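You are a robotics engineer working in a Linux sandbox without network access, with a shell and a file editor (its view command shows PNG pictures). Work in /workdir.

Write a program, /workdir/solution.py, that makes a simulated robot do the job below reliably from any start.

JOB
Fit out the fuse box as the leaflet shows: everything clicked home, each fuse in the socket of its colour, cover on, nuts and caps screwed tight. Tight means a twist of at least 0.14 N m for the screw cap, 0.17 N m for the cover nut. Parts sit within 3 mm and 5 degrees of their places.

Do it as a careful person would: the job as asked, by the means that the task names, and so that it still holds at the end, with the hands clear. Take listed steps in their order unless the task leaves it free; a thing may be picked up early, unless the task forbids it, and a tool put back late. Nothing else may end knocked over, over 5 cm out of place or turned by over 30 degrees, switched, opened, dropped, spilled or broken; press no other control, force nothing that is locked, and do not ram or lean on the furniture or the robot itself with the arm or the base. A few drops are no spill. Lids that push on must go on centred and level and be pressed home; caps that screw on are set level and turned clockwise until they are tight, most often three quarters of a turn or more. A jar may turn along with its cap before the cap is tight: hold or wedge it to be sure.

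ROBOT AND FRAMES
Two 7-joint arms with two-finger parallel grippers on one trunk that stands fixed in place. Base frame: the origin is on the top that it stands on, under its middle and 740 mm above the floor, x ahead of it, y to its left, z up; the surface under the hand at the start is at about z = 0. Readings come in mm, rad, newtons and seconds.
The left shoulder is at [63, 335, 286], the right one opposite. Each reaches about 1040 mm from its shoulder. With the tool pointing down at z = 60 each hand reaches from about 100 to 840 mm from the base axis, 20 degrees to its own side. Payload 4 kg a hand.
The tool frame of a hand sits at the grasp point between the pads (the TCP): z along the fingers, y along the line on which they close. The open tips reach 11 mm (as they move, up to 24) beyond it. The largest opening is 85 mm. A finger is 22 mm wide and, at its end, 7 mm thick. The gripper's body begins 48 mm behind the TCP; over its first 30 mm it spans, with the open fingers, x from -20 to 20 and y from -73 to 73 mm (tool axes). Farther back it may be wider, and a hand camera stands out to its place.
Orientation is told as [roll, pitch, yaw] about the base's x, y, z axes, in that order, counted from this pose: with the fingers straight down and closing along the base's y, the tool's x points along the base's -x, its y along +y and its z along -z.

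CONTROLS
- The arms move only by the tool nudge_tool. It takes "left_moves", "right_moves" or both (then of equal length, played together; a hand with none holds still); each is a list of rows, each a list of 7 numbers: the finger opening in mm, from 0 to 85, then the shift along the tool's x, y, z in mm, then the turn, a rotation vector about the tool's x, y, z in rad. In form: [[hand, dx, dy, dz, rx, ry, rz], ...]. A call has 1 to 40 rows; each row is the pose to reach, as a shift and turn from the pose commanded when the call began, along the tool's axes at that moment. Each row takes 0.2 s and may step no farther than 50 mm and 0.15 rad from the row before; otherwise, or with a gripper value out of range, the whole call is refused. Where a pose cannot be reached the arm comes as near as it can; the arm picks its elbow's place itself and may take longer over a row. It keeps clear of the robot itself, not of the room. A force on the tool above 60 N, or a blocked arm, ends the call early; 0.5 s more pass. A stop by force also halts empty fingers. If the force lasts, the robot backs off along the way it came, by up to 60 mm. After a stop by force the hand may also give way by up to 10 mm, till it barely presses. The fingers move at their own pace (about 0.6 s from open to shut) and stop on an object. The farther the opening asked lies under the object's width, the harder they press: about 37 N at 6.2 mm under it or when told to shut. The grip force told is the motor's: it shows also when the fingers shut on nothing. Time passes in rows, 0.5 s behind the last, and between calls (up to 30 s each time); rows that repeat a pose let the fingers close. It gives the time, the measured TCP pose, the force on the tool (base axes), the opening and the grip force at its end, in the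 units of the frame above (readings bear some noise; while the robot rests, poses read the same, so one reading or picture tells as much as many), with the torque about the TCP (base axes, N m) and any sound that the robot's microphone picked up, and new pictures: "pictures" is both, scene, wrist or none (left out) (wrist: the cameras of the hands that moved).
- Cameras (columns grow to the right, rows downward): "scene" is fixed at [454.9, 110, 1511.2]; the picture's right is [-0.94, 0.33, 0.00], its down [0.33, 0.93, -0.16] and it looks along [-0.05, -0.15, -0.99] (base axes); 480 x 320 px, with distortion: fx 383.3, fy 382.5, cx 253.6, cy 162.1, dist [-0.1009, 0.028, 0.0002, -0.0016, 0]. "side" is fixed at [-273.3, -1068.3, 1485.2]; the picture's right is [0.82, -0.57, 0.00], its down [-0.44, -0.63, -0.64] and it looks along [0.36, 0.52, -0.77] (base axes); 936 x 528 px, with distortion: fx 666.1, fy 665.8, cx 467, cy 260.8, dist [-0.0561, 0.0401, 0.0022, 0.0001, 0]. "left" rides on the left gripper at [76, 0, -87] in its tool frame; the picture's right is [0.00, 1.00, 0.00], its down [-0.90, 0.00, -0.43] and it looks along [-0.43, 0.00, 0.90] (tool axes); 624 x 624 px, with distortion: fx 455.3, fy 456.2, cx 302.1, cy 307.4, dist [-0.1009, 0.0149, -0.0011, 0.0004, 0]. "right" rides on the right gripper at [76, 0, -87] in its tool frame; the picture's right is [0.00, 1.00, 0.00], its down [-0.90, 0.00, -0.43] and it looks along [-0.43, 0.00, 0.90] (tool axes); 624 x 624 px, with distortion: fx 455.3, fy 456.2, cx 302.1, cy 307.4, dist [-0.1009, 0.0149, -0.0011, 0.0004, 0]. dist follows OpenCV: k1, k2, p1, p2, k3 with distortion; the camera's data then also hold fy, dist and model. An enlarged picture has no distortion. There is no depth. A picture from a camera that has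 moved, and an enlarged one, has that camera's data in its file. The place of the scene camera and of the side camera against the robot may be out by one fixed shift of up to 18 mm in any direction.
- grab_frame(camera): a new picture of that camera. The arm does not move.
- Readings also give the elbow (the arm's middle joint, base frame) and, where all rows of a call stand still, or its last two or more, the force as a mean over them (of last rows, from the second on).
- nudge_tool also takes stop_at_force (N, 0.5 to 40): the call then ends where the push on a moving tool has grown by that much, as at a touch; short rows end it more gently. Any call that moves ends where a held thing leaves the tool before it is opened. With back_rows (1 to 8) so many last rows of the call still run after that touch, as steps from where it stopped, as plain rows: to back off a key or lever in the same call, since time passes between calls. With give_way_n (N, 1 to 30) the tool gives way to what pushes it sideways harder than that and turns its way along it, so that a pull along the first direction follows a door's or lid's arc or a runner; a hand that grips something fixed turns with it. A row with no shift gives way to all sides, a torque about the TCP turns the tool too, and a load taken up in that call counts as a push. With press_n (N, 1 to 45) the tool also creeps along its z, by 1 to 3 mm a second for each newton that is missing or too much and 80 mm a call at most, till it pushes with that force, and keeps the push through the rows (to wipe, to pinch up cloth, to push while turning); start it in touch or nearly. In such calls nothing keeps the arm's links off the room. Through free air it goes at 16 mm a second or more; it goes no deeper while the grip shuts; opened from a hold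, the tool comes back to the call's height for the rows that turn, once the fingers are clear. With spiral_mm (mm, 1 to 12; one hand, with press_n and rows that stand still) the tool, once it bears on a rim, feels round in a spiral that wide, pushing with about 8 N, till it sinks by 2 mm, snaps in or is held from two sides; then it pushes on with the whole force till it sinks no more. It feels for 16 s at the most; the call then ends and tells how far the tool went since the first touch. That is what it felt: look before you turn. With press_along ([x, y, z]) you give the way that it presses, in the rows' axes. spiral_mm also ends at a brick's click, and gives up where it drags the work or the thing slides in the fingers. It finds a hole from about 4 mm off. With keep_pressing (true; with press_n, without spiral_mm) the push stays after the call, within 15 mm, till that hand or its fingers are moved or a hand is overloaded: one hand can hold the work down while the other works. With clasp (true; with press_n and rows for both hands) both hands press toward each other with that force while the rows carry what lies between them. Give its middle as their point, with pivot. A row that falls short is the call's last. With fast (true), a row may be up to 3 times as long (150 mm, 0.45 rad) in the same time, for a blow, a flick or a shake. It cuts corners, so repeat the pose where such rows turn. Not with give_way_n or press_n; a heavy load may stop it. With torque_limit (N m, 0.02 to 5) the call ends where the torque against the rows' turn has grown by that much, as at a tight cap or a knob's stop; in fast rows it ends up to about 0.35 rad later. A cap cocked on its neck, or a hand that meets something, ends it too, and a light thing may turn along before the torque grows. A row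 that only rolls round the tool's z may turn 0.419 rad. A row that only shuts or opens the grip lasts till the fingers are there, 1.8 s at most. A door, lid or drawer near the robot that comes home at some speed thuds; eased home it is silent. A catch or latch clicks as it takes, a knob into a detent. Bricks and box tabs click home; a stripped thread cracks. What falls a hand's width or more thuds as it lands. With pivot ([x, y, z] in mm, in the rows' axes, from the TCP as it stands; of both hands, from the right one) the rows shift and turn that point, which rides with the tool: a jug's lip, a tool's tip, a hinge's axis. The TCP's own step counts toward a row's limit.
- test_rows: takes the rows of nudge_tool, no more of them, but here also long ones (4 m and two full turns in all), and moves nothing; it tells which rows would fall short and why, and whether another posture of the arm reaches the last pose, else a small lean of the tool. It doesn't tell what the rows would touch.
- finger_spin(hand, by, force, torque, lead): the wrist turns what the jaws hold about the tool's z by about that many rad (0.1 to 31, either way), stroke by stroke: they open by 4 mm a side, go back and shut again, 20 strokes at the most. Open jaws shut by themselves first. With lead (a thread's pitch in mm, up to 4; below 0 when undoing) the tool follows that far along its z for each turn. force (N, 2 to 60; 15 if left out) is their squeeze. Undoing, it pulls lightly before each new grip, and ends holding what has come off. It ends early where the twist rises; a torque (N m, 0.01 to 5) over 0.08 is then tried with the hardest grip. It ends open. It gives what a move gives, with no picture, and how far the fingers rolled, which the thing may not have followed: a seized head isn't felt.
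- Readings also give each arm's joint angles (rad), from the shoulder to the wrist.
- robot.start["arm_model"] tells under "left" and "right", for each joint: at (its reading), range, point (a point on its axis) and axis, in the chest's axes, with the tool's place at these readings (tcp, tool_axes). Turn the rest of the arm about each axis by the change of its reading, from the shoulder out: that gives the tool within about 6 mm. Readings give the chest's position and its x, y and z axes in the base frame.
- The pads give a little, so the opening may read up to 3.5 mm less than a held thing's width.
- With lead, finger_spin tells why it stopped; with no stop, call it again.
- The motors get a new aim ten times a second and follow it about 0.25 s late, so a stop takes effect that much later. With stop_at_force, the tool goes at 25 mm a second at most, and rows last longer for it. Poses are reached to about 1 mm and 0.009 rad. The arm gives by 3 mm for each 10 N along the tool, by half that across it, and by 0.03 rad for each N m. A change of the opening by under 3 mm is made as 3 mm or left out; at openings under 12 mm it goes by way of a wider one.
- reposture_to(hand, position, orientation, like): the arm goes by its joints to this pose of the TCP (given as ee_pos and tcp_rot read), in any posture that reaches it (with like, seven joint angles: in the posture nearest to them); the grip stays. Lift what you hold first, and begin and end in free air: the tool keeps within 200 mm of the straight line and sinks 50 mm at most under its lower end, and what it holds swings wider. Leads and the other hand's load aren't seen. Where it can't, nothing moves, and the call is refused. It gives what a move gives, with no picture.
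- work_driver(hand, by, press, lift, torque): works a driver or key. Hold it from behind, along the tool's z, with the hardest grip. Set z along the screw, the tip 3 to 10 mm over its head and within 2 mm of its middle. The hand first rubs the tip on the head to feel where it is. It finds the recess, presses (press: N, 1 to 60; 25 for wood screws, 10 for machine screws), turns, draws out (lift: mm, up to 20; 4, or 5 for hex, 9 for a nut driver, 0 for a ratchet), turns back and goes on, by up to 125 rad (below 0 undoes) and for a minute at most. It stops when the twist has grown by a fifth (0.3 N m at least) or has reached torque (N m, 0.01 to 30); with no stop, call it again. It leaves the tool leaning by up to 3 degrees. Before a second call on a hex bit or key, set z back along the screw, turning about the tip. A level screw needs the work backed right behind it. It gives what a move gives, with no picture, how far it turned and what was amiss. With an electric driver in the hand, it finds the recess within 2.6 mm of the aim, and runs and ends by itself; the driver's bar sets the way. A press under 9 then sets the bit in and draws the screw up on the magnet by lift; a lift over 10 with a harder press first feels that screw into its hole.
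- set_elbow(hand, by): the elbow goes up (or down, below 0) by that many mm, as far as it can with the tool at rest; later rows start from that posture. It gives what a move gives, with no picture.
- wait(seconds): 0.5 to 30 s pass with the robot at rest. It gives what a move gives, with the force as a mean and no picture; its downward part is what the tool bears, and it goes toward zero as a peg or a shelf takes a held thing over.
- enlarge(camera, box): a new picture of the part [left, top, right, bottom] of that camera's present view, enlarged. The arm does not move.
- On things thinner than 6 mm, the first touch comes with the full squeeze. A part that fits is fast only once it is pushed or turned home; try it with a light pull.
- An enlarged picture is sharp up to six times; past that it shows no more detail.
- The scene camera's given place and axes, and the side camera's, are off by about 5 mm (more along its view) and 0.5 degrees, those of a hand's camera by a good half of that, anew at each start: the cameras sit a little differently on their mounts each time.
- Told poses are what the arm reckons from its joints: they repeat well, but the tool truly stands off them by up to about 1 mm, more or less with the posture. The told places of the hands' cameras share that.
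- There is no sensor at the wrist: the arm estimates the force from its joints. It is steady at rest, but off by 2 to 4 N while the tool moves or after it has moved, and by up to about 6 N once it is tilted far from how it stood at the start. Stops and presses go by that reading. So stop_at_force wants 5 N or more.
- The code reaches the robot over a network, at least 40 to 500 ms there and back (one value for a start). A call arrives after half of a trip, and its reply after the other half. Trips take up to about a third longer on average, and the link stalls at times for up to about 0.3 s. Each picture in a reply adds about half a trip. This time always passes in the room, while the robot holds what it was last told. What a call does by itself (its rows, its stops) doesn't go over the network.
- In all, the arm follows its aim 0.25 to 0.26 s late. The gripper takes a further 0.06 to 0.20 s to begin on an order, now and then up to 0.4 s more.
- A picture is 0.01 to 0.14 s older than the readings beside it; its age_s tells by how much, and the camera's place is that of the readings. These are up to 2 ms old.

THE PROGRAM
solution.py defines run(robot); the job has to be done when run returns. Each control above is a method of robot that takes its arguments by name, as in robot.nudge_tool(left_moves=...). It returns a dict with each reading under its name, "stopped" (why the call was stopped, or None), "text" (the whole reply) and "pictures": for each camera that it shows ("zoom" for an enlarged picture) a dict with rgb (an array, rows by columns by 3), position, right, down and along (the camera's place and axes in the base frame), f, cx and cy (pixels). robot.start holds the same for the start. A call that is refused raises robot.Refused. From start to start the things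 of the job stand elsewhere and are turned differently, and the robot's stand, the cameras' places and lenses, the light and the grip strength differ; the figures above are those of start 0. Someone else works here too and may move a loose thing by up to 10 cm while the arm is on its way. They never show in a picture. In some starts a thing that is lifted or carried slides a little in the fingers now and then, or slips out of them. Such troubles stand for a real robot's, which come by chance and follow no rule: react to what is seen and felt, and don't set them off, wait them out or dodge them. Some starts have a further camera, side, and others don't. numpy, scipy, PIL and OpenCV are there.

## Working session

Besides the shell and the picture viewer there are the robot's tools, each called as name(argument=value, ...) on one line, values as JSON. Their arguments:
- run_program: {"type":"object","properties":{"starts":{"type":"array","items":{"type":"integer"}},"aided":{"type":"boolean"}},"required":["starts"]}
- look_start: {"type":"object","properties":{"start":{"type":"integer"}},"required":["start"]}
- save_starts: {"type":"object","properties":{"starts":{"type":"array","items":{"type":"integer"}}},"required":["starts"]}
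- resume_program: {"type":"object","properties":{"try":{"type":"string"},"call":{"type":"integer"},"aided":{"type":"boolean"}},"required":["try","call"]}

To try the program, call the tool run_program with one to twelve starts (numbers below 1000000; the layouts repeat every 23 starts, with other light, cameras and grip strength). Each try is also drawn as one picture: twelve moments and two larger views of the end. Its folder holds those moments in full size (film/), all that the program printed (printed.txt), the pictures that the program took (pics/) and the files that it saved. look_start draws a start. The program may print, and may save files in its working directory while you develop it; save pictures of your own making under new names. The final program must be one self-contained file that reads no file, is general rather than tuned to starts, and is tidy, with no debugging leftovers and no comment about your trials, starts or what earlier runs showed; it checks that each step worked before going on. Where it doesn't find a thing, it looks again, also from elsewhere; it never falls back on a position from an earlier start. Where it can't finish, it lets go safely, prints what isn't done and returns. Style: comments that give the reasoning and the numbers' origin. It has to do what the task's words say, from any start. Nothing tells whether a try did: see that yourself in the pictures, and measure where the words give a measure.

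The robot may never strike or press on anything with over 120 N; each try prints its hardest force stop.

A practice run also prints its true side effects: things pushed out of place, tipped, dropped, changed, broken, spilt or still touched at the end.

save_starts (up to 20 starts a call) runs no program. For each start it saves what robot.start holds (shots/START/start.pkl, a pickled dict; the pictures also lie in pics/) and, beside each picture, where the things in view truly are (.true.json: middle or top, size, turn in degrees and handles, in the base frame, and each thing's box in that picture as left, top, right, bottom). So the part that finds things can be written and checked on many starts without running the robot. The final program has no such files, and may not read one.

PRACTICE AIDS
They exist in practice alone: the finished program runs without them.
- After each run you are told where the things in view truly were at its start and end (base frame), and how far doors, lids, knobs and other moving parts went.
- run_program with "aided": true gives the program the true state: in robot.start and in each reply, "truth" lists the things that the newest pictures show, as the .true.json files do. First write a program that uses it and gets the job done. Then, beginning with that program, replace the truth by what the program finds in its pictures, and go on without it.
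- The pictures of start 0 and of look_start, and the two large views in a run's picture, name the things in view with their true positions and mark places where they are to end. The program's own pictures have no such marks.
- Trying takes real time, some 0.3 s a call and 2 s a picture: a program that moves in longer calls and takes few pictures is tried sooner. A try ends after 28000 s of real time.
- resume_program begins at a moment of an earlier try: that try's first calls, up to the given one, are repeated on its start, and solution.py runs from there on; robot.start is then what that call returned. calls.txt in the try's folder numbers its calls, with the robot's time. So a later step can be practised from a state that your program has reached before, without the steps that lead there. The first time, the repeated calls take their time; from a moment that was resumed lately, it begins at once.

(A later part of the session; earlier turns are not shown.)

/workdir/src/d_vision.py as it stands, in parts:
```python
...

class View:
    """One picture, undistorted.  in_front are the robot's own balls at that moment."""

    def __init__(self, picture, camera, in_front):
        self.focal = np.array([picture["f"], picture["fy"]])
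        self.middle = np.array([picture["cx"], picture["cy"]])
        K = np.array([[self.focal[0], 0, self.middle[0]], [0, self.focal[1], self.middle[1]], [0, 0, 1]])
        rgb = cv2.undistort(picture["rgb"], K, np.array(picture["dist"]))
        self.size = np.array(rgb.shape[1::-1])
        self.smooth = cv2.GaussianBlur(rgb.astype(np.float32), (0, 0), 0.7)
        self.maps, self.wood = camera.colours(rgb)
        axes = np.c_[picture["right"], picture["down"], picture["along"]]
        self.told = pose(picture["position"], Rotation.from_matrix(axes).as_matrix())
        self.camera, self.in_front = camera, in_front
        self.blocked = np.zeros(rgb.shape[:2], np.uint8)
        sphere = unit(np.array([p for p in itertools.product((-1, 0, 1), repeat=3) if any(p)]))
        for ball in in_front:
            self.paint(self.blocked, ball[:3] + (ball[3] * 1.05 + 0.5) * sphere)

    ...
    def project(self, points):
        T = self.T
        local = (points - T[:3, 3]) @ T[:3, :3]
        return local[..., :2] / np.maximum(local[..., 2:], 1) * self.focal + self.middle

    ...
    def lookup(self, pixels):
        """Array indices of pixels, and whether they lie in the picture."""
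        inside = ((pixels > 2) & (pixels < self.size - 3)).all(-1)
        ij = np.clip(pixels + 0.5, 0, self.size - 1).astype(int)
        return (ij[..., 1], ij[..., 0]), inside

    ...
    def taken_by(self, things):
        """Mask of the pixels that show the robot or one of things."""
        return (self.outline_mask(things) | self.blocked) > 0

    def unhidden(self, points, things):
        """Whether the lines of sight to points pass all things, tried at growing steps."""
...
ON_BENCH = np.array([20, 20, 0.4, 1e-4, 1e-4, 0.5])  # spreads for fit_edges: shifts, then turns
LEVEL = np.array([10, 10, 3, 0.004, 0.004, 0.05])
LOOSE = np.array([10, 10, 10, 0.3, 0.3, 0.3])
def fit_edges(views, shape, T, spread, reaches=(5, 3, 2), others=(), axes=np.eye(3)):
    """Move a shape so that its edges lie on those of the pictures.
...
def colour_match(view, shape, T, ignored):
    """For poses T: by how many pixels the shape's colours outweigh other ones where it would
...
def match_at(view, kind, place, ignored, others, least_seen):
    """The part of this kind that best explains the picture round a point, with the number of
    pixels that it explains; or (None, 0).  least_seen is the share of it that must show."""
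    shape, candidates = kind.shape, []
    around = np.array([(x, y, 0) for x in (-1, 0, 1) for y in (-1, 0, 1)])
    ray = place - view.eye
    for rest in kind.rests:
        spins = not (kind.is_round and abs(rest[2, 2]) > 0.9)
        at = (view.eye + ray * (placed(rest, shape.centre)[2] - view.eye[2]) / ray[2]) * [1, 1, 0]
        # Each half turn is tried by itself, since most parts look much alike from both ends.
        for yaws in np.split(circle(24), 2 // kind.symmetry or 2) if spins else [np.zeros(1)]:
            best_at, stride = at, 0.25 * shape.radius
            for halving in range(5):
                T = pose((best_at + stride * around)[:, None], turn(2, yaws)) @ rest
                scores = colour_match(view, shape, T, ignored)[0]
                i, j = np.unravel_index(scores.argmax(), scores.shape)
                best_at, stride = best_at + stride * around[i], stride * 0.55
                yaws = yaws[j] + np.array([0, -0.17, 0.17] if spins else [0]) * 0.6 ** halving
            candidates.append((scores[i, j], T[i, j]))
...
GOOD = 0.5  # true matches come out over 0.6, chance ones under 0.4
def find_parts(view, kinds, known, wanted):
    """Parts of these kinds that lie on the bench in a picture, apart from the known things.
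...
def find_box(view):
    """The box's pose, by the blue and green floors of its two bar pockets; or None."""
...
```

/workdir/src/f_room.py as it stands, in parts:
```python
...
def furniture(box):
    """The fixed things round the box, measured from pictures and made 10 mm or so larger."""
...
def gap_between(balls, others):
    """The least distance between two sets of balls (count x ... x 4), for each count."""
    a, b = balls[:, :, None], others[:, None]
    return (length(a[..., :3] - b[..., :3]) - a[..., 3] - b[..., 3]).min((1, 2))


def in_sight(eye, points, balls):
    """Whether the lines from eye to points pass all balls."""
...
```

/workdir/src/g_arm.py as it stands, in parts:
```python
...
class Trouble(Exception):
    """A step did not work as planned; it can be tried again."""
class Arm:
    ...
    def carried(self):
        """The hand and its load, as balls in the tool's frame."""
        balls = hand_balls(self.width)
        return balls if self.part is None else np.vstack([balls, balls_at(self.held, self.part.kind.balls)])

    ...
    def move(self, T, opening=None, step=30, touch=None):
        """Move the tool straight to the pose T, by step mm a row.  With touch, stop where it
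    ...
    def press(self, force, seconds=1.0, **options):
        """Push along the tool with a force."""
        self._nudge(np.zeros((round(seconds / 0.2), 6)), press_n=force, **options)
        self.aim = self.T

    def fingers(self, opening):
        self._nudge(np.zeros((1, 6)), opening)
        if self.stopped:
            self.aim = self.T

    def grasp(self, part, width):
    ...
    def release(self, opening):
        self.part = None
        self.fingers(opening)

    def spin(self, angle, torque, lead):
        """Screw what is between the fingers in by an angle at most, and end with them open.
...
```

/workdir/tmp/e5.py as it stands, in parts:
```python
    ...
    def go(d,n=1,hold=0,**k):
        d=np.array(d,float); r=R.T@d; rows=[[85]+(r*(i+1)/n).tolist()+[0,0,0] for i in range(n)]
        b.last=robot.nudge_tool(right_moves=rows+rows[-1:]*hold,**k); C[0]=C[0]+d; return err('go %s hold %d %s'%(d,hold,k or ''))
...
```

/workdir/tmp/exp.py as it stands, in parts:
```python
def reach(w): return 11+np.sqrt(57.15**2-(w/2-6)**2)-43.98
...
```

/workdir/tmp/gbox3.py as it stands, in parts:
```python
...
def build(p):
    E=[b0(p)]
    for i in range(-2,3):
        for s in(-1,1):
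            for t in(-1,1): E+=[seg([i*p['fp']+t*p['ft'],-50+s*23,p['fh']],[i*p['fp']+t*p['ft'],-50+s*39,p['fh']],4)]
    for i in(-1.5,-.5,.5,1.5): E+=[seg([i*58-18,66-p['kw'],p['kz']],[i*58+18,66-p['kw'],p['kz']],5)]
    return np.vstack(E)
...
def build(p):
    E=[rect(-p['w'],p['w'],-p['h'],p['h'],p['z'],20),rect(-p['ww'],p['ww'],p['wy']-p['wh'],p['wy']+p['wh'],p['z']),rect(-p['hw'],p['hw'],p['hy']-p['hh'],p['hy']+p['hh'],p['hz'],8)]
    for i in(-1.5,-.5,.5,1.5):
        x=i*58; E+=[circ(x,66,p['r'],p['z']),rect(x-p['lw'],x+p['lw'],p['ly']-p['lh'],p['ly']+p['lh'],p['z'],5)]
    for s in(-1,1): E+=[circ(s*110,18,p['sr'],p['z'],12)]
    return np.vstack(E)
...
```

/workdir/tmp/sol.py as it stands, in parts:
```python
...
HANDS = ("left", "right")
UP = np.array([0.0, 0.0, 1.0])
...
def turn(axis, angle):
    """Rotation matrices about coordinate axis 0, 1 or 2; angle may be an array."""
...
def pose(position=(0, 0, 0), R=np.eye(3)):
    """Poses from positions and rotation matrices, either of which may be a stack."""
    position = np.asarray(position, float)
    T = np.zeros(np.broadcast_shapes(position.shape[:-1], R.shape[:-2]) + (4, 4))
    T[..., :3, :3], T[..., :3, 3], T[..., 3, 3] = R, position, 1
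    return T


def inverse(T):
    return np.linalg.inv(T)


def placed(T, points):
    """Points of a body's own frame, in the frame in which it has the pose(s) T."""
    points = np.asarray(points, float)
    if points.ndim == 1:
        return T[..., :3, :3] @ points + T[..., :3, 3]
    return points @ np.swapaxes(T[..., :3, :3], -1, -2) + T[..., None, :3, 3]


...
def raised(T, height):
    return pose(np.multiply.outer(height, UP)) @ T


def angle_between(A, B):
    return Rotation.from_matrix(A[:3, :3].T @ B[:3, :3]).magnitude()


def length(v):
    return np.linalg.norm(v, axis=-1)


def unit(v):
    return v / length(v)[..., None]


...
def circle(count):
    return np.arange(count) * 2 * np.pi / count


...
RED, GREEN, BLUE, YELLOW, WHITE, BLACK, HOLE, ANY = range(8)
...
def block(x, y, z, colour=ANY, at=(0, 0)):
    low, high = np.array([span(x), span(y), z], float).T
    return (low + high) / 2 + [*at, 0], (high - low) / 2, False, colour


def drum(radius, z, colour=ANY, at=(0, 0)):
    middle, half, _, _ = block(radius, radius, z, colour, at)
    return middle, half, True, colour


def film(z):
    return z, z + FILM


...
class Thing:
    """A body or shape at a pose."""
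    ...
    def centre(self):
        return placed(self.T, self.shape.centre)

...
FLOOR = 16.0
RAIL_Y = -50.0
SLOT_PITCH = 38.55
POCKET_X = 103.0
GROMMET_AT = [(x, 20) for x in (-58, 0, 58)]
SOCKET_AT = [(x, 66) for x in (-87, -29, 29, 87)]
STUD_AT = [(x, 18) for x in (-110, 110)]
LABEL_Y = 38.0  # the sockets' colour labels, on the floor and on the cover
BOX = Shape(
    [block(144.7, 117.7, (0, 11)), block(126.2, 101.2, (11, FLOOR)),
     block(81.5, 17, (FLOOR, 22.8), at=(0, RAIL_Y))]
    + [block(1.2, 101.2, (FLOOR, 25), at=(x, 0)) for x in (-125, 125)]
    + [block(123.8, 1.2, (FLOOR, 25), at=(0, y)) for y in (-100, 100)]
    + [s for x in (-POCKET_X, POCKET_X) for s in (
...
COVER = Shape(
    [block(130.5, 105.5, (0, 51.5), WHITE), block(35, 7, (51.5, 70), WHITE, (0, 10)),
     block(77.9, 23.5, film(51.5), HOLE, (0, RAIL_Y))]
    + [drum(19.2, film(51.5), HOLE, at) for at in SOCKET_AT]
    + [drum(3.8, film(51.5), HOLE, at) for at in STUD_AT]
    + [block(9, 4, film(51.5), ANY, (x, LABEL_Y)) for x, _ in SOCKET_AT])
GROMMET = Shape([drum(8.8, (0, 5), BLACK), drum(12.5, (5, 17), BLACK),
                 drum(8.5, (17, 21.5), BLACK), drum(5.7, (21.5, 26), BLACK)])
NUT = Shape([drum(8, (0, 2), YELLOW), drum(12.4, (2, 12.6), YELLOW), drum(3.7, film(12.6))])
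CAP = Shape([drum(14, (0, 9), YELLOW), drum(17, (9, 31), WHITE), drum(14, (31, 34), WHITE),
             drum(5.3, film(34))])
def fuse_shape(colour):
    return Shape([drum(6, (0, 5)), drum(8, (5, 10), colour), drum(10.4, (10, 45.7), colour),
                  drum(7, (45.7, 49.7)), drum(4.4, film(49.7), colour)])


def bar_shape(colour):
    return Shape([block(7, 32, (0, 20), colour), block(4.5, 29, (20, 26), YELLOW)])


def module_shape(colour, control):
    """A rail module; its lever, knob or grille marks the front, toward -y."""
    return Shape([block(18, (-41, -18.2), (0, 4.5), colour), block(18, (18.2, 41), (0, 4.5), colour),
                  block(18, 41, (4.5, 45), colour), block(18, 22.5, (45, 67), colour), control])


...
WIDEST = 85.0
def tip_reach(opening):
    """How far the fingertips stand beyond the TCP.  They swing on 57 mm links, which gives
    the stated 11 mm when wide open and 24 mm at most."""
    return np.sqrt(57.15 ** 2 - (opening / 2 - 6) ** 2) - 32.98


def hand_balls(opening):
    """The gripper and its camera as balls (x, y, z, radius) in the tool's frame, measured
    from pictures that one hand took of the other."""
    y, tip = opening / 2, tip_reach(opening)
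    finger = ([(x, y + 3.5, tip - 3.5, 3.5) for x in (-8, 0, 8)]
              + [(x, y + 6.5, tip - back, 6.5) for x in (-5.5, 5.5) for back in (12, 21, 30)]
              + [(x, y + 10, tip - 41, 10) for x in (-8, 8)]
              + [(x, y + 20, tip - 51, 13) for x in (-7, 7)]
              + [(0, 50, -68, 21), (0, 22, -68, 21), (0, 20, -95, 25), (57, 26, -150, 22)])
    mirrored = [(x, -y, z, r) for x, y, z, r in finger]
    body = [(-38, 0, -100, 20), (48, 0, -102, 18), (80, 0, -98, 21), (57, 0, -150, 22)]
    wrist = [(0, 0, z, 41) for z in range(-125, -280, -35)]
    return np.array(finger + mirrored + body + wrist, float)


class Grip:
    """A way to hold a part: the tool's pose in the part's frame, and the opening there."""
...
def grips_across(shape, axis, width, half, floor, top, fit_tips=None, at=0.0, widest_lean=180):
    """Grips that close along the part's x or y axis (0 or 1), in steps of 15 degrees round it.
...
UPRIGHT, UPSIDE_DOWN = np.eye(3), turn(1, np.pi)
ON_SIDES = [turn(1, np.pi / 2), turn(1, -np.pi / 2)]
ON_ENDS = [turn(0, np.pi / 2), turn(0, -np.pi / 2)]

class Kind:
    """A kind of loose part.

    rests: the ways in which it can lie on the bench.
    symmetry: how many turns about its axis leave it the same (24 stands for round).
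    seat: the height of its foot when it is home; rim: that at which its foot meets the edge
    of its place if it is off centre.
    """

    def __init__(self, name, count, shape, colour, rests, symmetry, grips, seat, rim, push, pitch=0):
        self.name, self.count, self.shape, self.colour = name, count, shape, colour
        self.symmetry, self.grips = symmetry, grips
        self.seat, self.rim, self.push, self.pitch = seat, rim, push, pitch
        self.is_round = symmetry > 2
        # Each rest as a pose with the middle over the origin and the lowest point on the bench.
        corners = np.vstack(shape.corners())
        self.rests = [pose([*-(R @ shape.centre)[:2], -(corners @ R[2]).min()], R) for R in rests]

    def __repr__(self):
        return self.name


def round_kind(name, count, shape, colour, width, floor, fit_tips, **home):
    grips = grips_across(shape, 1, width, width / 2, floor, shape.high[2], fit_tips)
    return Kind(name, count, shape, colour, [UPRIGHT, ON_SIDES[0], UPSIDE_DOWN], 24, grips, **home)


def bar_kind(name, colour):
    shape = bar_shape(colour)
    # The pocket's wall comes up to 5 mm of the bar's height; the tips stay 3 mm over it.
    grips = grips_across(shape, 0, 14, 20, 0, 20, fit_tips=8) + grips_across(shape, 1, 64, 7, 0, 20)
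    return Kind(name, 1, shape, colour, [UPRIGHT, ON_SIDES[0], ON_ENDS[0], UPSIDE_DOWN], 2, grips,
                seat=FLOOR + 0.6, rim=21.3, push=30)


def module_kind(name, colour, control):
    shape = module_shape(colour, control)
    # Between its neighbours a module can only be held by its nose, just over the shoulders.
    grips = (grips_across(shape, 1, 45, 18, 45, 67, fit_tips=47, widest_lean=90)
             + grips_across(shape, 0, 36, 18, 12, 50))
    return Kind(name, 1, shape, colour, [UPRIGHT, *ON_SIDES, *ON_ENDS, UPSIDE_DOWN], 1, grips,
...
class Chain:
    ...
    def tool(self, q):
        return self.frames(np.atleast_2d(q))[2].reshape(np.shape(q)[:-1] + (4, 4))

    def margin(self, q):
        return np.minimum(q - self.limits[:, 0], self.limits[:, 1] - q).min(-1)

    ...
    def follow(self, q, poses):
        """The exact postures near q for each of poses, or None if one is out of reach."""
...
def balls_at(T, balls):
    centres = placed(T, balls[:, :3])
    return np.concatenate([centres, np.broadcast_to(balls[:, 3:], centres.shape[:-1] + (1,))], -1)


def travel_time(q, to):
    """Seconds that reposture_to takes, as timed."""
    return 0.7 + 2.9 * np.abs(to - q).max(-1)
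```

```bash
cd /workdir; cat > src/h_plan.py <<'E'
# ------------------------------------------------------------------------------ planning

# Out of the way: the arm stands nearly straight up over its own foot.
PARKED = np.array([0, -0.05, 0, 0.55, 0, 0.6, 0])
BACK = 110.0  # a part this far ahead of its grip is in the middle of the hand camera's picture
LIFT = 110.0  # lifted this far, a part passes over the tallest things (96 mm)
HAND_CHANGE = 12.0  # seconds that it takes to park one arm and bring out the other

# Places on the bench, 20 mm apart, as far as the arms reach.
CELLS = np.array(list(itertools.product(range(-260, 861, 20), range(-1060, 861, 20), [0])), float)


class Visit:
    """How an arm comes to a part that stands at a pose, to take it or to leave it there.

    free and laden are the tool's ways out from there, with open fingers and with the part;
    q_free and q_laden are the postures at their outer ends.
    """

    def __init__(self, arm, grip, at, opening, lifts):
        self.arm, self.grip, self.at, self.opening = arm, grip, at, opening
        self.T = at @ grip.T
        back = self.T @ pose((0, 0, -BACK))
        self.free = [back] if back[2, 3] > 125 else [back, raised(back, 150 - back[2, 3])]
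        self.laden = [raised(self.T, LIFT)] if lifts else self.free
        self.q_free = self.q_laden = self.cost = None


class Planner:
    """Knows what stands where, and finds grips, postures and routes that keep clear of it."""

    def __init__(self, arms):
        self.arms, self.in_use = arms, None
        self.box, self.furniture, self.parts = None, UNKNOWN_ROOM, []
        self.chance = np.random.default_rng(0)

    def things(self, but=None):
        return self.furniture + [part for part in self.parts if part is not but]

    def other(self, arm):
        return self.arms[arm is self.arms[0]]

    def spheres(self, arm):
        """The rest of the robot while this arm works."""
        return np.vstack([MAST, *np.hstack(self.other(arm).chain.balls(PARKED[None], hand_balls(WIDEST)))])

    def on_bench(self, points, margin=0):
        x, y, _ = placed(inverse(self.box), points).T
        return ((x > BENCH_X[0] + margin) & (x < BENCH_X[1] - margin)
                & (y > BENCH_Y[0] + margin) & (y < BENCH_Y[1] - margin))

    @staticmethod
    def link_gap(links, things, spheres):
        """How far the arm's links keep from things, and its hand from the arm.  The elbow is
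        the robot's to place, so 10 mm are taken off for its wandering."""
        column, upper_arm, forearm, hand = links
        return np.minimum(gap(np.hstack([upper_arm, forearm]), things, spheres, 40.0) - 10,
                          gap_between(hand, np.hstack([column, upper_arm[:, :6]])))

    def room_at(self, arm, q, spheres):
        """The clearance of the whole arm and its load in postures q."""
        links, things = arm.chain.balls(q, arm.carried()), self.things(but=arm.part)
        return np.minimum(gap(links[3], things + [BENCH_TOP], spheres), self.link_gap(links, things, spheres))

    def posture(self, arm, T):
        """The handiest posture for a pose in free air, or None."""
        postures, awkward = arm.chain.postures(T)
        for i in np.argsort(awkward + travel_time(arm.q, postures))[:6]:
            q = arm.chain.follow(postures[i], T[None])
            if q is not None and self.room_at(arm, q, self.spheres(arm))[0] > 20:
                return q[0]
        return None

    def route(self, arm, goal, refused):
        """Postures by which the arm gets to the goal posture, the first not among refused.

        reposture_to moves all joints evenly, and wants the tool within 200 mm of the straight
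        line and at most 50 mm under its lower end.  This is a search for the quickest such
        legs, through raised and random postures, each leg checked when it comes up.
        """
        chain, spheres = arm.chain, np.vstack([MAST, self.other(arm).balls()])

        def passable(a, b):
            q = np.linspace(a, b, int(np.abs(b - a).max() / 0.03) + 3)
            tcp = chain.tool(q)[:, :3, 3]
            way = unit(tcp[-1] - tcp[0] + 1e-6)
            nearest = tcp[0] + np.outer(np.clip((tcp - tcp[0]) @ way, 0, length(tcp[-1] - tcp[0])), way)
            if length(tcp - nearest).max() > 170 or tcp[:, 2].min() < min(tcp[0, 2], tcp[-1, 2]) - 30:
                return False
            room = self.room_at(arm, q, spheres)
            # Near an end that has less than 15 mm of room, that has to do.
            needed = np.min([np.full(len(q), 15.0)]
                            + [room[i] - 3 + 0.1 * length(tcp - tcp[i]) for i, end in ((0, a), (-1, b))
                               if end is arm.q or end is goal], 0)
            return (room > needed).all()

        lifted = [chain.follow(q, raised(chain.tool(q), np.array([height])))
                  for q in (arm.q, goal) for height in (70, 160, 280)]
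        middles = np.linspace(arm.q, goal, 5)[1:-1]
        between = np.repeat(middles, 25, 0) + self.chance.normal(0, 0.3, (75, 7)) + 0.25 * np.c_[
            0, PARKED[1] - middles[1, 1], 0, PARKED[3] - middles[1, 3], 0, 0, 0]
        vias = np.vstack([middles, *(q for q in lifted if q is not None), between])
        vias = vias[(chain.margin(vias) > 0.1) & (self.room_at(arm, vias, spheres) > 20)]
        stops, reached = [arm.q, goal, *vias], set()
        queue = [(0.0, 0.0, [0])]
        while queue:
            _, time, path = heapq.heappop(queue)
            here = stops[path[-1]]
            if path[-1] in reached or len(path) > 1 and not passable(stops[path[-2]], here):
                continue
            if len(path) == 2 and any(np.array_equal(here, q) for q in refused):
                continue
            if here is goal:
                return [stops[i] for i in path[1:]]
            reached.add(path[-1])
            for i, q in enumerate(stops):
                if i not in reached:
                    then = time + travel_time(here, q)
                    heapq.heappush(queue, (then + (q is not goal) * travel_time(q, goal), then, path + [i]))
        raise Trouble(f"the {arm.hand} arm finds no clear way")

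    def visit(self, arm, part, grip, poses, coming_from, taking):
        """The best visit to the part in this grip, standing at one of poses; or None."""
        things, spheres = self.things(but=part), self.spheres(arm)
        tools = poses @ grip.T
        # Up to 60 degrees of lean, with the fingers closing on the level.
        usable = (tools[:, 2, 2] < -0.48) & (np.abs(tools[:, 2, 1]) < 0.3)
        poses, tools = poses[usable], tools[usable]
        if len(poses) == 0:
            return None

        def room(balls, offsets):
            return gap(balls_at(offsets, balls), things, spheres, 10.0).min(0)

        steps = np.array([0, 8, 18, 30, 45, 65, 85, BACK])
        backing = tools @ pose(np.outer(-steps, UP))[:, None]
        shut = hand_balls(grip.width, padding=3)
        lifts = room(shut, raised(tools, steps[:, None] * LIFT / BACK)) > 1.5
        # 8 mm a side round the part if there is room, else 4.
        openings = np.minimum(grip.width + np.array([16, 8]), WIDEST)
        rooms = np.array([room(hand_balls(o, padding=3), backing) for o in openings])
        narrow = rooms[1] > rooms[0] + 2
        clear = np.minimum(rooms[narrow.astype(int), range(len(tools))], room(shut, tools[None]))
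        clear = np.where(gap(balls_at(tools, shut), [BENCH_TOP], MAST) > 0.3, clear, 0)
        costs = 8 * np.arccos(-tools[:, 2, 2].clip(-1, 1)) ** 2 + 1.5 * np.maximum(8 - clear, 0) + 2 * narrow + 4 * ~lifts
        if taking:
            # The camera has to see the part, and judges its place best from above.
            line = np.linspace(placed(inverse(grip.T), part.shape.centre), arm.camera_pose[:3, 3] - BACK * UP, 12)
            costs += 15 * (room(np.c_[line, np.zeros(12)], tools[None]) <= 0)
            costs += 15 * np.maximum((tools @ arm.camera_pose)[:, 2, 2] + 0.7, 0)

        options = []
        for i in np.flatnonzero(clear > 1.5):
            postures, awkward = arm.chain.postures(tools[i])
            total = costs[i] + awkward + travel_time(coming_from, postures)
            options += [(total[j], i, postures[j]) for j in np.argsort(total)[:3]]
        for cost, i, q in sorted(options, key=lambda option: option[0])[:16]:
            visit = Visit(arm, grip, poses[i], openings[int(narrow[i])], lifts[i])
            q = arm.chain.follow(q, np.array([visit.T, visit.free[0], visit.free[-1], visit.laden[-1]]))
            if q is not None and self.link_gap(arm.chain.balls(q, shut), things, spheres).min() > 12:
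                visit.q_free, visit.q_laden, visit.cost = q[2], q[3], cost
                return visit
        return None

    def transfer(self, part, ways, targets):
        """The best pair of visits that takes a part from where it is to one of the target
        poses, in one of ways (pairs of arm and grip); or None."""
        poses, best, least = part.kind.equivalents(part.T), None, np.inf

        def leans(way):
            return sum(8 * np.arccos(np.clip(-(T @ way[1].T)[:, 2, 2].min(), -1, 1)) ** 2 for T in (poses, targets))

        for arm, grip in sorted(ways, key=leans):
            change = HAND_CHANGE * (arm is not self.in_use)
            if leans((arm, grip)) + change > least or ((targets @ grip.T)[:, 2, 2] > -0.48).all():
                continue
            pick = self.visit(arm, part, grip, poses, arm.q, taking=True)
            place = pick and self.visit(arm, part, grip, targets, pick.q_laden, taking=False)
            if place and pick.cost + place.cost + change < least:
                best, least = (pick, place), pick.cost + place.cost + change
        return best

    def free_spots(self, part, near):
        """Places on the bench with room for a part and the fingers, the handiest first."""
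        cells = CELLS[self.on_bench(CELLS, 70)]
        feet = np.array([[*arm.chain.shoulder[:2], 10, 130] for arm in self.arms])
        radius = length(part.shape.high[:2] - part.shape.centre[:2])
        room = gap(np.c_[cells + 5 * UP, np.full(len(cells), radius)][:, None],
                   self.things(but=part), np.vstack([MAST, feet]), 70.0)
        cost = length(cells - part.centre) + length(cells - near) - 6 * room
        spots = []
        for i in np.argsort(cost):
            if room[i] > 25 and all(length(cells[i] - spot) > 70 for spot in spots):
                spots.append(cells[i])
        return spots[:20]

    def plan(self, part, goal):
        """The next pick and place for a part, and whether that takes it to its goal.

        A part goes into the box upright, held from straight above.  If it can't be taken like
        that where it is, it is first put on a free spot, as near to upright as it can be."""
        kind, goals = part.kind, part.kind.equivalents(goal)
        every_way = list(itertools.product(self.arms, kind.grips))
        finishing = [(arm, grip) for arm, grip in every_way
                     if grip.fits and self.visit(arm, part, grip, goals, arm.q, taking=False)]
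        if not finishing:
            raise Trouble(f"no hand reaches the place of the {kind}")
        direct = self.transfer(part, finishing, goals)
        if direct:
            return *direct, True
        able = [(arm, grip) for arm, grip in every_way
                if self.visit(arm, part, grip, kind.equivalents(part.T), arm.q, taking=True)]
        spots = self.free_spots(part, goal[:3, 3])
        for rest, spot in itertools.product(sorted(kind.rests, key=lambda T: -T[2, 2]), spots):
            targets = pose(spot, turn(2, circle(24))) @ rest
            if rest[2, 2] > 0.9:
                # It should be within reach from there, however it is turned.
                handy = [any(self.visit(arm, part, grip, T[None], arm.q, taking=True) for arm, grip in finishing)
                         for T in targets[::3]]
                if not all(handy):
                    continue
            aside = self.transfer(part, able, targets)
            if aside:
                return *aside, False
        raise Trouble(f"the {kind} can't be gripped where it is")


E
cat > src/i_job.py <<'E'
# -------------------------------------------------------------------------------- the job

LOOKING_DOWN = np.diag([1.0, -1.0, -1.0])  # a camera's axes
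SURVEY_HEIGHT = 600.0  # from here a picture spans 800 mm and the smallest part 16 pixels
ATTEMPTS = 8  # picks for one part, counting those that stand it up


class Job(Planner):
    def __init__(self, robot):
        super().__init__([Arm(robot, hand) for hand in HANDS])
        self.robot = robot
        self.lookouts = [lookout for arm in self.arms for lookout in self.lookouts_of(arm)]
        self.socket_colours = None

    # .................................................................... getting about

    def travel(self, arm, goal):
        if arm is not self.in_use:
            self.park()
            self.in_use = arm
        refused = []
        while len(refused) < 4:
            try:
                for q in self.route(arm, goal, refused):
                    arm.go(q)
                return
            except self.robot.Refused as refusal:
                log("   refused:", refusal)  # dev
                refused.append(q)
        raise Trouble(f"the {arm.hand} arm refuses the way")

    def park(self):
        if self.in_use:
            self.travel(self.in_use, np.r_[PARKED[:6], self.in_use.q[6].clip(-2, 2)])
            self.in_use = None

    def picture(self, arm):
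        return arm.picture(np.vstack([MAST, self.other(arm).balls()]))

    # .................................................................. finding things

    def lookouts_of(self, arm):
        """Poses from which the arm's camera looks straight down, each with a rough posture
        and the cells that the robot doesn't hide from there."""
        for azimuth, radius, roll in itertools.product(circle(12), (170, 350, 530), circle(4)):
            eye = arm.chain.shoulder * [1, 1, 0] + turn(2, azimuth) @ [radius, 0, SURVEY_HEIGHT]
            camera = pose(eye, turn(2, azimuth + roll) @ LOOKING_DOWN)
            T = camera @ inverse(arm.camera_pose)
            postures, awkward = arm.chain.postures(T)
            if len(postures) and awkward.min() < 5:
                q = postures[awkward.argmin()]
                local = placed(inverse(camera), CELLS)
                shown = (np.abs(local[:, :2]) < 0.58 * local[:, 2:]).all(1)  # the picture less its rim
                balls = np.vstack([self.spheres(arm), *np.hstack(arm.chain.balls(q[None], hand_balls(WIDEST)))])
                shown[shown] = in_sight(eye, CELLS[shown], balls + [0, 0, 0, 4])
                yield arm, T, q, shown

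    def tour(self, odds, count):
        """Pictures from on high, each from where the most is to be gained for the time.
        odds tells for each cell how likely the thing sought is there."""
        lookouts = list(self.lookouts)
        while count and lookouts:
            odds = odds * (gap(np.c_[CELLS + 3 * UP, 0 * odds][:, None], self.settled(), MAST) > 0)
            worth = [odds[shown].sum() / (4 + travel_time(arm.q, q) + HAND_CHANGE * (arm is not self.in_use))
                     for arm, _, q, shown in lookouts]
            arm, T, _, shown = lookouts.pop(np.argmax(worth))
            q = self.posture(arm, T)
            if q is None:
                continue
            try:
                self.travel(arm, q)
            except Trouble:
                continue
            if arm.opening < WIDEST:
                arm.fingers(WIDEST)
            view = self.picture(arm)
            yield view
            count -= 1
            # Bare wood settles a cell.  Anything else that no known thing explains calls for
            # another look, though less so each time.
            index, inside = view.lookup(view.project(CELLS))
            open_ = inside & ~view.taken_by(self.settled())[index]
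            bare = cv2.erode(view.wood.astype(np.uint8), np.ones((11, 11), np.uint8))[index] > 0
            odds = odds * np.select([open_ & bare, open_, shown], [0.003, 0.7, 0.6], 1)

    def settled(self):
        """The things whose places are certain."""
        return [] if self.box is None else self.furniture + [p for p in self.parts if not p.doubted]

    def missing(self):
        found = [part.kind for part in self.parts if not part.doubted]
        return [kind for kind in KINDS if found.count(kind) < kind.count]

    def notice(self, view):
        """Add the missing parts that a picture shows."""
        for part in find_parts(view, self.missing(), self.settled(), self.on_bench):
            if part.kind in self.missing():
                doubted = [p for p in self.parts if p.kind is part.kind and p.doubted]
                if doubted:
                    self.parts.remove(min(doubted, key=lambda p: length(p.centre - part.centre)))
                self.parts.append(part)
                log("   found", part.kind, part.centre.round(), "up %.1f quality %.2f" % (part.T[2, 2], part.quality))  # dev

    def search(self, enough, count):
        """Look round the bench till enough() holds: first where parts were lost, within the
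        100 mm that someone may have moved them, and then outward from the box."""
        odds = np.exp(-(length(CELLS - self.box[:3, 3]) / 550) ** 4)
        for part in self.parts:
            if part.doubted:
                odds = odds + 300 * np.exp(-(length((CELLS - part.centre)[:, :2]) / 120) ** 2)
        for view in self.tour(odds * self.on_bench(CELLS), count) if not enough() else ():
            self.notice(view)
            if enough():
                break

    def calibrate(self, arm):
        """Learn how the camera truly sits on the hand, and where the box is.

        The box lies level on the bench, and has to come out at one place whichever way the
        hand is turned over it.  Returns the pictures."""
        postures = [self.posture(arm, pose(self.box[:3, 3] + 340 * UP, turn(2, roll) @ LOOKING_DOWN)
                                 @ inverse(arm.camera_pose)) for roll in circle(12)]
        postures = sorted((q for q in postures if q is not None and abs(q[6]) < 2.4), key=lambda q: q[6])
        if not postures:
            raise Trouble(f"the {arm.hand} hand can't look at the box")
        if abs(postures[-1][6] - arm.q[6]) < abs(postures[0][6] - arm.q[6]):
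            postures.reverse()
        views, sightings = [], []
        for q in (postures[0], postures[len(postures) // 2], postures[-1]):
            self.travel(arm, q)
            view = self.picture(arm)
            T, support = fit_edges([view], BOX, self.box, LOOSE * [1, 1, 1, 0.1, 0.1, 0.1], (14, 9, 6, 4, 2, 2))
            log("   box", (T @ inverse(self.box))[:3, :3].round(4)[[2, 0, 1], [1, 2, 0]], T[:3, 3].round(1), "support %.2f" % support)  # dev
            if support > GOOD:
                views.append(view)
                sightings.append(inverse(view.T) @ T)
        if len(views) < 2:
            raise Trouble(f"the {arm.hand} hand's camera doesn't make out the box")

        def unpack(x):
            return pose(x[:3], Rotation.from_rotvec(x[3:6]).as_matrix()), self.box @ pose([*x[6:8], 0], turn(2, x[8]))

        def misfit(x):
            mount, box = unpack(x)
            errors = np.array([inverse(box) @ view.told @ mount @ seen for view, seen in zip(views, sightings)])
            # An arm's told pose is good to about 0.5 mm and 2 mrad, its camera's to 3 mm and 6 mrad.
            return np.r_[errors[:, :3, 3].ravel() / 0.5, Rotation.from_matrix(errors[:, :3, :3]).as_rotvec().ravel() / 0.002,
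                         x[:3] / 3, x[3:6] / 0.006]

        fit = least_squares(misfit, np.zeros(9), x_scale="jac")
        arm.camera.mount, arm.box = unpack(fit.x)
        log("   mount", fit.x[:3].round(2), (fit.x[3:6] * 1000).round(1), "box", arm.box[:3, 3].round(1), fit.x[8].round(4), "misfit", fit.fun.round(1))  # dev
        return views

    def get_to_know(self):
        """Find the box, calibrate both cameras on it, read its labels and find the parts."""
        left, right = self.arms
        for arm in (right, left):
            arm.move(raised(arm.aim, max(440 - arm.T[2, 3], 0)), step=45)
        self.in_use = left
        for view in self.tour(np.exp(-(length(CELLS - [320, 0, 0]) / 200) ** 2), 8):
            box = find_box(view)
            if box is not None:
                break
        else:
            raise Trouble("the fuse box can't be found")
        self.box = pose(box[:3, 3] * [1, 1, 0], turn(2, np.arctan2(box[1, 0], box[0, 0])))
        self.furniture, views = furniture(self.box), []
        for arm in (self.in_use, self.other(self.in_use)):
            views += self.calibrate(arm)
            self.box, self.furniture = arm.box, furniture(arm.box)
        self.socket_colours = read_labels(views, self.box)
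        for view in views:
            self.notice(view)
        self.search(lambda: not self.missing(), 16)

    # .................................................................. taking a part

    def choose(self, kind):
        """A loose part of this kind, the nearest to the box; searched for if there is none."""
        def loose():
            return [p for p in self.parts if p.kind is kind and not p.doubted and not p.installed]

        self.search(loose, 12)
        if not loose():
            raise Trouble(f"no {kind} is to be found")
        return min(loose(), key=lambda p: length(p.centre - self.box[:3, 3]))

    def look_closely(self, arm, part):
        view, others = self.picture(arm), [t for t in self.settled() if t is not part]
        seen, _ = match_at(view, part.kind, part.centre, view.taken_by(others), others, 0.3)
        log("   close look", seen and ((seen.centre - part.centre).round(1), "up %.1f quality %.2f" % (seen.T[2, 2], seen.quality)))  # dev
        if seen is None or seen.quality < 0.35:
            part.doubted = True
            self.notice(view)
            raise Trouble(f"the {part.kind} isn't where it was")
        part.T = seen.T

    def come_to(self, part, goal):
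        """Plan, bring the hand to look at the part, and plan again with what it saw, till the
        hand is where the plan wants it."""
        looked = False
        for _ in range(4):
            pick, place, final = self.plan(part, goal)
            arm, back = pick.arm, pick.free[0]
            log("  plan", arm.hand, "final" if final else place.at[:3, 3].round(), "lean %.0f %.0f" % tuple(np.degrees(np.arccos(-v.T[2, 2].clip(-1, 1))) for v in (pick, place)), "opening", pick.opening, "cost %.1f %.1f" % (pick.cost, place.cost))  # dev
            if looked and length((arm.T - back)[:3, 3]) < 25 and angle_between(arm.T, back) < 0.3:
                return pick, place, final
            self.travel(arm, pick.q_free)
            if len(pick.free) > 1 or arm.opening < WIDEST:
                arm.move(back, WIDEST)
            self.look_closely(arm, part)
            looked = True
        raise Trouble(f"the {part.kind} looks different from each side")

    def take(self, part, pick):
        arm, grip, others = pick.arm, pick.grip, self.things(but=part)
        # A last look with the tips 8 mm short of the part, in case it has just been moved.
        depth = tip_reach(grip.width) - placed(inverse(grip.T), part.shape.skin)[:, 2].min() + 8
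        arm.move(pick.T @ pose((0, 0, -depth)), pick.opening)
        view = self.picture(arm)
        part.T, support = fit_edges([view], part.shape, pick.at, ON_BENCH * [0.1, 0.1, 1, 1, 1, 0.1], (7, 4, 2), others)
        score, judged, _ = colour_match(view, part.shape, part.T, view.taken_by([]))
        log("   last look", (part.T - pick.at)[:3, 3].round(1), "%.3f" % angle_between(part.T, pick.at), "support %.2f colour %.2f" % (support, score / max(judged, 1)))  # dev
        if score < 0.1 * judged or length((part.T - pick.at)[:3, 3]) > 4:
            part.doubted = True
            raise Trouble(f"the {part.kind} has been moved")
        T = part.T @ grip.T
        if arm.move(T, step=15, touch=8) and length((arm.T - T)[:3, 3]) > 1.5:
            part.doubted = True
            raise Trouble(f"the fingers met something on their way to the {part.kind}")
        arm.held = inverse(grip.T)
        arm.grasp(part, grip.width)
        for way in pick.laden:
            arm.move(way)

    # .................................................................. leaving a part

    def withdraw(self, place, T):
        """Open the fingers and take the hand back from the pose T along its own axis."""
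        arm = place.arm
        if arm.part:
            arm.release(place.opening)
        arm.move(T @ pose((0, 0, -BACK)))
        for way in place.free[1:]:
            arm.move(way)

    def put_down(self, place):
        arm, part = place.arm, place.arm.part
        self.travel(arm, place.q_laden)
        for way in place.laden[-2::-1]:
            arm.move(way)
        arm.move(raised(place.T, 8))
        # It may have slid in the fingers, so the bench is felt for.
        arm.move(raised(place.T, -6), step=3, touch=6)
        part.T = place.at
        self.withdraw(place, arm.T)

    def line_up(self, arm):
        """Measure the held part and the box in one picture, so that the arm's and the camera's
        errors drop out of the difference.  Corrects arm.held and returns the box's pose."""
        part, view, axes = arm.part, self.picture(arm), arm.T[:3, :3]
        expected = arm.T @ arm.held
        # Between the pads a part can slide along x and z and swing about y.  One picture is
        # weak on depth and swing, so these are left as they were unless they have clearly changed.
        loose, s1 = fit_edges([view], part.shape, expected, np.array([3, 1, 3, 0.01, 0.1, 0.01]), (16, 12, 8, 5, 3, 2), axes=axes)
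        tight, s2 = fit_edges([view], part.shape, expected, np.array([1, 1, 0.02, 0.001, 0.001, 0.005]), (6, 4, 2), axes=axes)
        slid = length((loose - expected)[:3, 3]) > 2 or angle_between(loose, expected) > 0.06
        for name, T, s in (("loose", loose, s1), ("tight", tight, s2)):  # dev
            log("   held", name, (axes.T @ (placed(T, part.shape.centre) - placed(expected, part.shape.centre))).round(2), (axes.T @ Rotation.from_matrix(T[:3, :3] @ expected[:3, :3].T).as_rotvec() * 57.3).round(1), "support %.2f" % s)  # dev
        part.T = loose if slid and s1 > s2 else tight
        arm.held = inverse(arm.T) @ part.T
        if part.kind is COVER_KIND:  # it hides the box
            return arm.box
        box, support = fit_edges([view], BOX, arm.box, np.array([2, 2, 2, 0.001, 0.001, 0.003]), (8, 5, 3, 2), self.parts)
        log("   box", (inverse(arm.box) @ box)[:3, 3].round(2), "support %.2f" % support)  # dev
        return box if support > 0.3 else arm.box

    def put_in(self, place):
        """Bring the held part to its place in the box and press or screw it home."""
        arm, part = place.arm, place.arm.part
        kind, goal = part.kind, inverse(self.box) @ place.at
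        self.travel(arm, place.q_laden)
        for _ in range(3):
            arm.move(raised(arm.box @ goal @ inverse(arm.held), kind.hover - kind.seat))
            home = self.line_up(arm) @ goal @ inverse(arm.held)
            arm.move(raised(home, arm.aim[2, 3] - home[2, 3]))
            if self.press_home(arm, kind, home):
                break
            arm.move(raised(arm.T, 12))
        else:
            raise Trouble(f"the {kind} doesn't go in")
        if kind.pitch and not SKIP_SCREWING:
            self.screw_tight(arm, part, home)
        part.T, part.installed = arm.box @ goal, True
        self.withdraw(place, arm.T)
        view = self.picture(arm)
        T, support = fit_edges([view], part.shape, part.T, LEVEL * [0.3, 0.3, 1, 1, 1, 1], (8, 5, 3, 2), self.things(but=part))
        log("   check", (inverse(part.T) @ T)[:3, 3].round(1), "%.3f support %.2f" % (angle_between(T, part.T), support))  # dev

    def press_home(self, arm, kind, home):
        """Lower the held part and push it in; tells whether it went.  A screw part only has to
        enter.  home is the tool's pose with the part seated."""
        def foot():
            return kind.seat + arm.T[2, 3] - home[2, 3]

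        arm.heard = []
        arm.move(raised(home, -2), step=5, touch=6)
        log("   touch %.1f" % foot(), (arm.T - home)[:2, 3].round(1))  # dev
        if foot() > kind.entered:
            arm.press(kind.push, spiral_mm=3)
            log("   spiral %.1f" % foot(), (arm.T - home)[:2, 3].round(1), arm.stopped)  # dev
        else:
            arm.press(kind.push)
        log("   pressed %.1f" % foot(), arm.heard)  # dev
        return foot() < kind.entered

    def screw_tight(self, arm, part, home):
        kind, rolled = part.kind, 0
        # The thread is used up after so many rad; two more turns allow for finding its start.
        enough = 2 * np.pi * ((kind.entered - kind.seat) / kind.pitch + 2)
        while rolled < enough:
            angle, tight = arm.spin(min(30, enough - rolled + 0.1), kind.torque, kind.pitch)
            rolled += abs(angle)
            log("   rolled %.1f, tool %.1f over home" % (rolled, arm.T[2, 3] - home[2, 3]))  # dev
            if tight:
                return
            if arm.stopped or abs(angle) < 0.1:
                break
        part.doubted = True
        raise Trouble(f"the {kind} doesn't tighten ({arm.stopped})")

    # ....................................................................... the steps

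    def recover(self):
        """After trouble: leave a held part on the bench, and get the hand up into free air."""
        arm = self.in_use
        if arm is None:
            return
        if arm.part is None and arm.opening == 0:
            arm.fingers(min(arm.width + 10, WIDEST))
        arm.aim = arm.T
        if arm.T[2, 3] < 150:
            arm.move(raised(arm.T, LIFT) if arm.part else arm.T @ pose((0, 0, -70)))
        if arm.part:
            part, grip = arm.part, Grip(inverse(arm.held), arm.held_width, False)
            rest = max(part.kind.rests, key=lambda T: T[2, :3] @ part.T[2, :3])
            for spot in self.free_spots(part, part.centre):
                place = self.visit(arm, part, grip, pose(spot, turn(2, circle(24))) @ rest, arm.q, taking=False)
                if place:
                    return self.put_down(place)

    def fit(self, kind, goal):
        """Get a part of this kind home at the goal pose; tells whether that worked."""
        for _ in range(ATTEMPTS):
            try:
                part = self.choose(kind)
                pick, place, final = self.come_to(part, goal)
                self.take(part, pick)
                if final:
                    self.put_in(place)
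                    return True
                self.put_down(place)
            except (Trouble, self.robot.Refused) as trouble:
                print(f"{kind}: {trouble}")
                try:
                    self.recover()
                except (Trouble, self.robot.Refused) as more:
                    print(f"{kind}: {more}")
        return False

    def steps(self):
        """The leaflet's steps in their order: kinds of part with their places in the box."""
        places = ([(GROMMET_KIND, at) for at in GROMMET_AT]
                  + [(EARTH_BAR, (POCKET_X, RAIL_Y)), (NEUTRAL_BAR, (-POCKET_X, RAIL_Y))]
                  + [(kind, ((i - 1.5) * SLOT_PITCH, RAIL_Y)) for i, kind in enumerate(MODULES)]
                  + [(FUSES[colour], at) for colour, at in zip(self.socket_colours, SOCKET_AT)]
                  + [(COVER_KIND, (0, 0))]
                  + [(NUT_KIND, at) for at in STUD_AT] + [(CAP_KIND, at) for at in SOCKET_AT])
        return [(kind, self.box @ pose((*at, kind.seat))) for kind, at in places]


def run(robot):
    job = Job(robot)
    try:
        job.get_to_know()
        steps = job.steps()
        while steps and job.fit(*steps[0]):
            steps.pop(0)
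        if steps:
            print("Not done:", ", ".join(kind.name for kind, _ in steps))
        job.park()
    except (Trouble, robot.Refused) as trouble:
        print("Not done:", trouble)
E
python3 - <<'E'
p='/workdir/src/c_hand.py'; s=open(p).read()
s=s.replace('''def hand_balls(opening):
    """The gripper and its camera as balls (x, y, z, radius) in the tool's frame, measured
    from pictures that one hand took of the other."""''','''def hand_balls(opening, padding=0):
    """The gripper and its camera as balls (x, y, z, radius) in the tool's frame, measured
    from pictures that one hand took of the other.  padding swells all but the fingers."""''')
s=s.replace('''    return np.array(finger + mirrored + body + wrist, float)
''','''    balls = np.array(finger + mirrored + body + wrist, float)
    balls[balls[:, 3] > 15, 3] += padding
    return balls
''')
old=s[s.index('class Kind:'):]
new='''class Kind:
    """A kind of loose part.

    rests: the ways in which it can lie on the bench.
    symmetry: how many turns about its axis leave it the same (24 stands for round).
    The heights of its foot in the box are: hover, clear of all that it could meet if off
    centre; entered, under which it has surely found its hole; and seat, when it is home.
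    push is the force that takes it there, unless it has a thread with a pitch and a torque.
    """

    def __init__(self, name, count, shape, colour, rests, symmetry, grips,
                 hover, entered, seat, push, pitch=0, torque=0):
        self.name, self.count, self.shape, self.colour = name, count, shape, colour
        self.symmetry, self.is_round, self.grips = symmetry, symmetry > 2, grips
        self.hover, self.entered, self.seat = hover, entered, seat
        self.push, self.pitch, self.torque = push, pitch, torque
        # Each rest as a pose with the middle over the origin and the lowest point on the bench.
        corners = np.vstack(shape.corners())
        self.rests = [pose([*-(R @ shape.centre)[:2], -(corners @ R[2]).min()], R) for R in rests]
        outer = shape.edges[::len(shape.edges) // 60 + 1, :3]
        self.balls = np.c_[outer, np.full(len(outer), shape.radius / 20)]  # for keeping it clear

    def __str__(self):
        return self.name

    def equivalents(self, T):
        """The poses in which it looks as it does in the pose T."""
        return T @ pose(R=turn(2, circle(self.symmetry)))


def round_kind(name, count, shape, colour, width, floor, fit_tips, **home):
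    grips = grips_across(shape, 1, width, width / 2, floor, shape.high[2], fit_tips)
    return Kind(name, count, shape, colour, [UPRIGHT, ON_SIDES[0], UPSIDE_DOWN], 24, grips[::2], **home)


def bar_kind(name, colour):
    shape = bar_shape(colour)
    # The pocket's wall comes up to 5 mm of the bar's height; the tips stay 3 mm over it.
    grips = grips_across(shape, 0, 14, 20, 0, 20, fit_tips=8) + grips_across(shape, 1, 64, 7, 0, 20)
    return Kind(name, 1, shape, colour, [UPRIGHT, ON_SIDES[0], ON_ENDS[0], UPSIDE_DOWN], 2, grips,
                hover=34, entered=19.3, seat=FLOOR + 0.6, push=32)


def module_kind(name, colour, control):
    shape = module_shape(colour, control)
    # Between its neighbours a module can only be held by its nose, just over the shoulders.
    grips = (grips_across(shape, 1, 45, 18, 45, 67, fit_tips=47, widest_lean=90)
             + grips_across(shape, 0, 36, 18, 12, 50))
    return Kind(name, 1, shape, colour, [UPRIGHT, *ON_SIDES, *ON_ENDS, UPSIDE_DOWN], 1, grips,
                hover=102, entered=22, seat=19, push=28)


def lever(colour):
    return block(15, 3.5, (67, 76), colour, (0, -10.5))


GROMMET_KIND = round_kind("grommet", 3, GROMMET, BLACK, 25, 0, 7,
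                          hover=32, entered=19.5, seat=FLOOR + 0.6, push=32)
NEUTRAL_BAR, EARTH_BAR = bar_kind("neutral bar", BLUE), bar_kind("earth bar", GREEN)
MODULES = [  # from left to right, as in the leaflet
    module_kind("main switch", RED, lever(BLACK)),
    module_kind("earth-leakage breaker", WHITE, lever(BLUE)),
    module_kind("timer", BLACK, drum(7.5, (67, 73), WHITE, (0, -8))),
    module_kind("bell transformer", YELLOW, block(13, 8, film(67), ANY, (0, -11)))]
FUSES = {colour: round_kind(name + " fuse", 1, fuse_shape(colour), colour, 21, 14, 35.5,
                            hover=82, entered=40.5, seat=38, push=8)
         for colour, name in ((GREEN, "green"), (RED, "red"), (BLUE, "blue"), (YELLOW, "yellow"))}
COVER_KIND = Kind("cover", 1, COVER, WHITE, [UPRIGHT], 1,
                  grips_across(COVER, 1, 14, 35, 52, 70, fit_tips=54, at=10, widest_lean=0),
                  hover=104, entered=19, seat=16.8, push=15)
NUT_KIND = round_kind("nut", 2, NUT, YELLOW, 24.7, 0, 3.5,
                      hover=89, entered=76.8, seat=68.6, push=6, pitch=1.25, torque=0.25)
CAP_KIND = round_kind("cap", 4, CAP, WHITE, 34, 0, 14,
                      hover=98, entered=73, seat=62, push=6, pitch=3, torque=0.21)
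KINDS = [GROMMET_KIND, EARTH_BAR, NEUTRAL_BAR, *MODULES, *FUSES.values(), COVER_KIND, NUT_KIND, CAP_KIND]


class Part(Thing):
    def __init__(self, kind, T, quality=0.0):
        super().__init__(kind.shape, T)
        self.kind, self.quality = kind, quality
        self.installed = False
        self.doubted = False  # if it isn't at T any more, or may not be


'''
s=s.replace(old,new); open(p,'w').write(s)
p='/workdir/src/d_vision.py'; s=open(p).read()
s=s.replace('''        axes = np.c_[picture["right"], picture["down"], picture["along"]]
        self.told = pose(picture["position"], Rotation.from_matrix(axes).as_matrix())
''','''        self.told = camera_pose(picture)
''')
s=s.replace('''class View:''','''def camera_pose(picture):
    axes = np.c_[picture["right"], picture["down"], picture["along"]]
    return pose(picture["position"], Rotation.from_matrix(axes).as_matrix())


class View:''')
s=s.replace("np.split(circle(24), 2 // kind.symmetry or 2)","np.split(circle(24), 2)")
s+='''def read_labels(views, box):
    """The colours of the sockets from left to right, by the labels in front of them."""
    patch = np.array(list(itertools.product(range(-10, 11, 2), (-3, 0, 3), [FLOOR + 0.3])))
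    scores = np.zeros((len(SOCKET_AT), ANY + 1))
    for view, (i, (x, _)) in itertools.product(views, enumerate(SOCKET_AT)):
        points = placed(box, patch + [x, LABEL_Y, 0])
        points = points[view.unhidden(points, [Thing(BOX, box)])]
        scores[i] += view.maps[(slice(None), *view.lookup(view.project(points))[0])].sum(1)
    return max(itertools.permutations(FUSES), key=lambda order: scores[range(len(order)), order].sum())


'''
open(p,'w').write(s)
E
cat > tmp/dev.py <<'E'


# ---- dev ----
import pickle as _pk, time as _tm, traceback as _tb
np.set_printoptions(precision=2, suppress=True, linewidth=200, legacy='1.25')
_S = dict(t=0.0, n=0, t0=_tm.time())
def log(*a): print('%4d %6.1f' % (_S['n'], _S['t']), *a)
class Recorder:
    def __init__(s, robot):
        s.r = robot; s.start = robot.start; s.Refused = robot.Refused; s.f = open('record.pkl', 'wb'); s.keep('start', {}, robot.start)
    def keep(s, name, k, reply):
        if isinstance(reply, dict):
            reply = dict(reply); reply['pictures'] = {c: {**p, 'rgb': cv2.imencode('.png', p['rgb'])[1]} for c, p in (reply.get('pictures') or {}).items()}
        _pk.dump((name, k, reply), s.f); s.f.flush()
    def __getattr__(s, name):
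        def call(**k):
            _S['n'] += 1
            try: reply = getattr(s.r, name)(**k)
            except s.r.Refused as e:
                s.keep(name, k, str(e)); raise
            s.keep(name, k, reply); _S['t'] = reply.get('time_s', _S['t'])
            odd = reply.get('stopped') and 'as much as was asked' not in reply['stopped']
            if odd or 'thud' in str(reply.get('heard')) or 'crack' in str(reply.get('heard')): log('   !!', name, reply.get('stopped'), reply.get('heard'))
            return reply
        return call
_run, _fit = run, Job.fit
def _fit2(job, kind, goal):
    log('STEP', kind, 'real %.0f' % (_tm.time() - _S['t0']))
    if SURVEY_ONLY: return False
    return _fit(job, kind, goal)
Job.fit = _fit2
def run(robot):
    _S.update(t=0.0, n=0, t0=_tm.time())
    try: _run(Recorder(robot) if not hasattr(robot, 'offline') else robot)
    except Exception: print(_tb.format_exc())
    log('END real %.0f' % (_tm.time() - _S['t0']))
E
cat > tmp/build.sh <<'E'
#!/bin/bash
# build.sh [flags]: dev build -> tmp/sol.py
cd /workdir; { cat src/[a-z]_*.py tmp/dev.py; echo "SKIP_SCREWING = SURVEY_ONLY = False"; for f in "$@"; do echo "$f = True"; done; } > tmp/sol.py
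E
tmp/build.sh; cd tmp; python3 -c "import sol"
```

```text
(no output)
```

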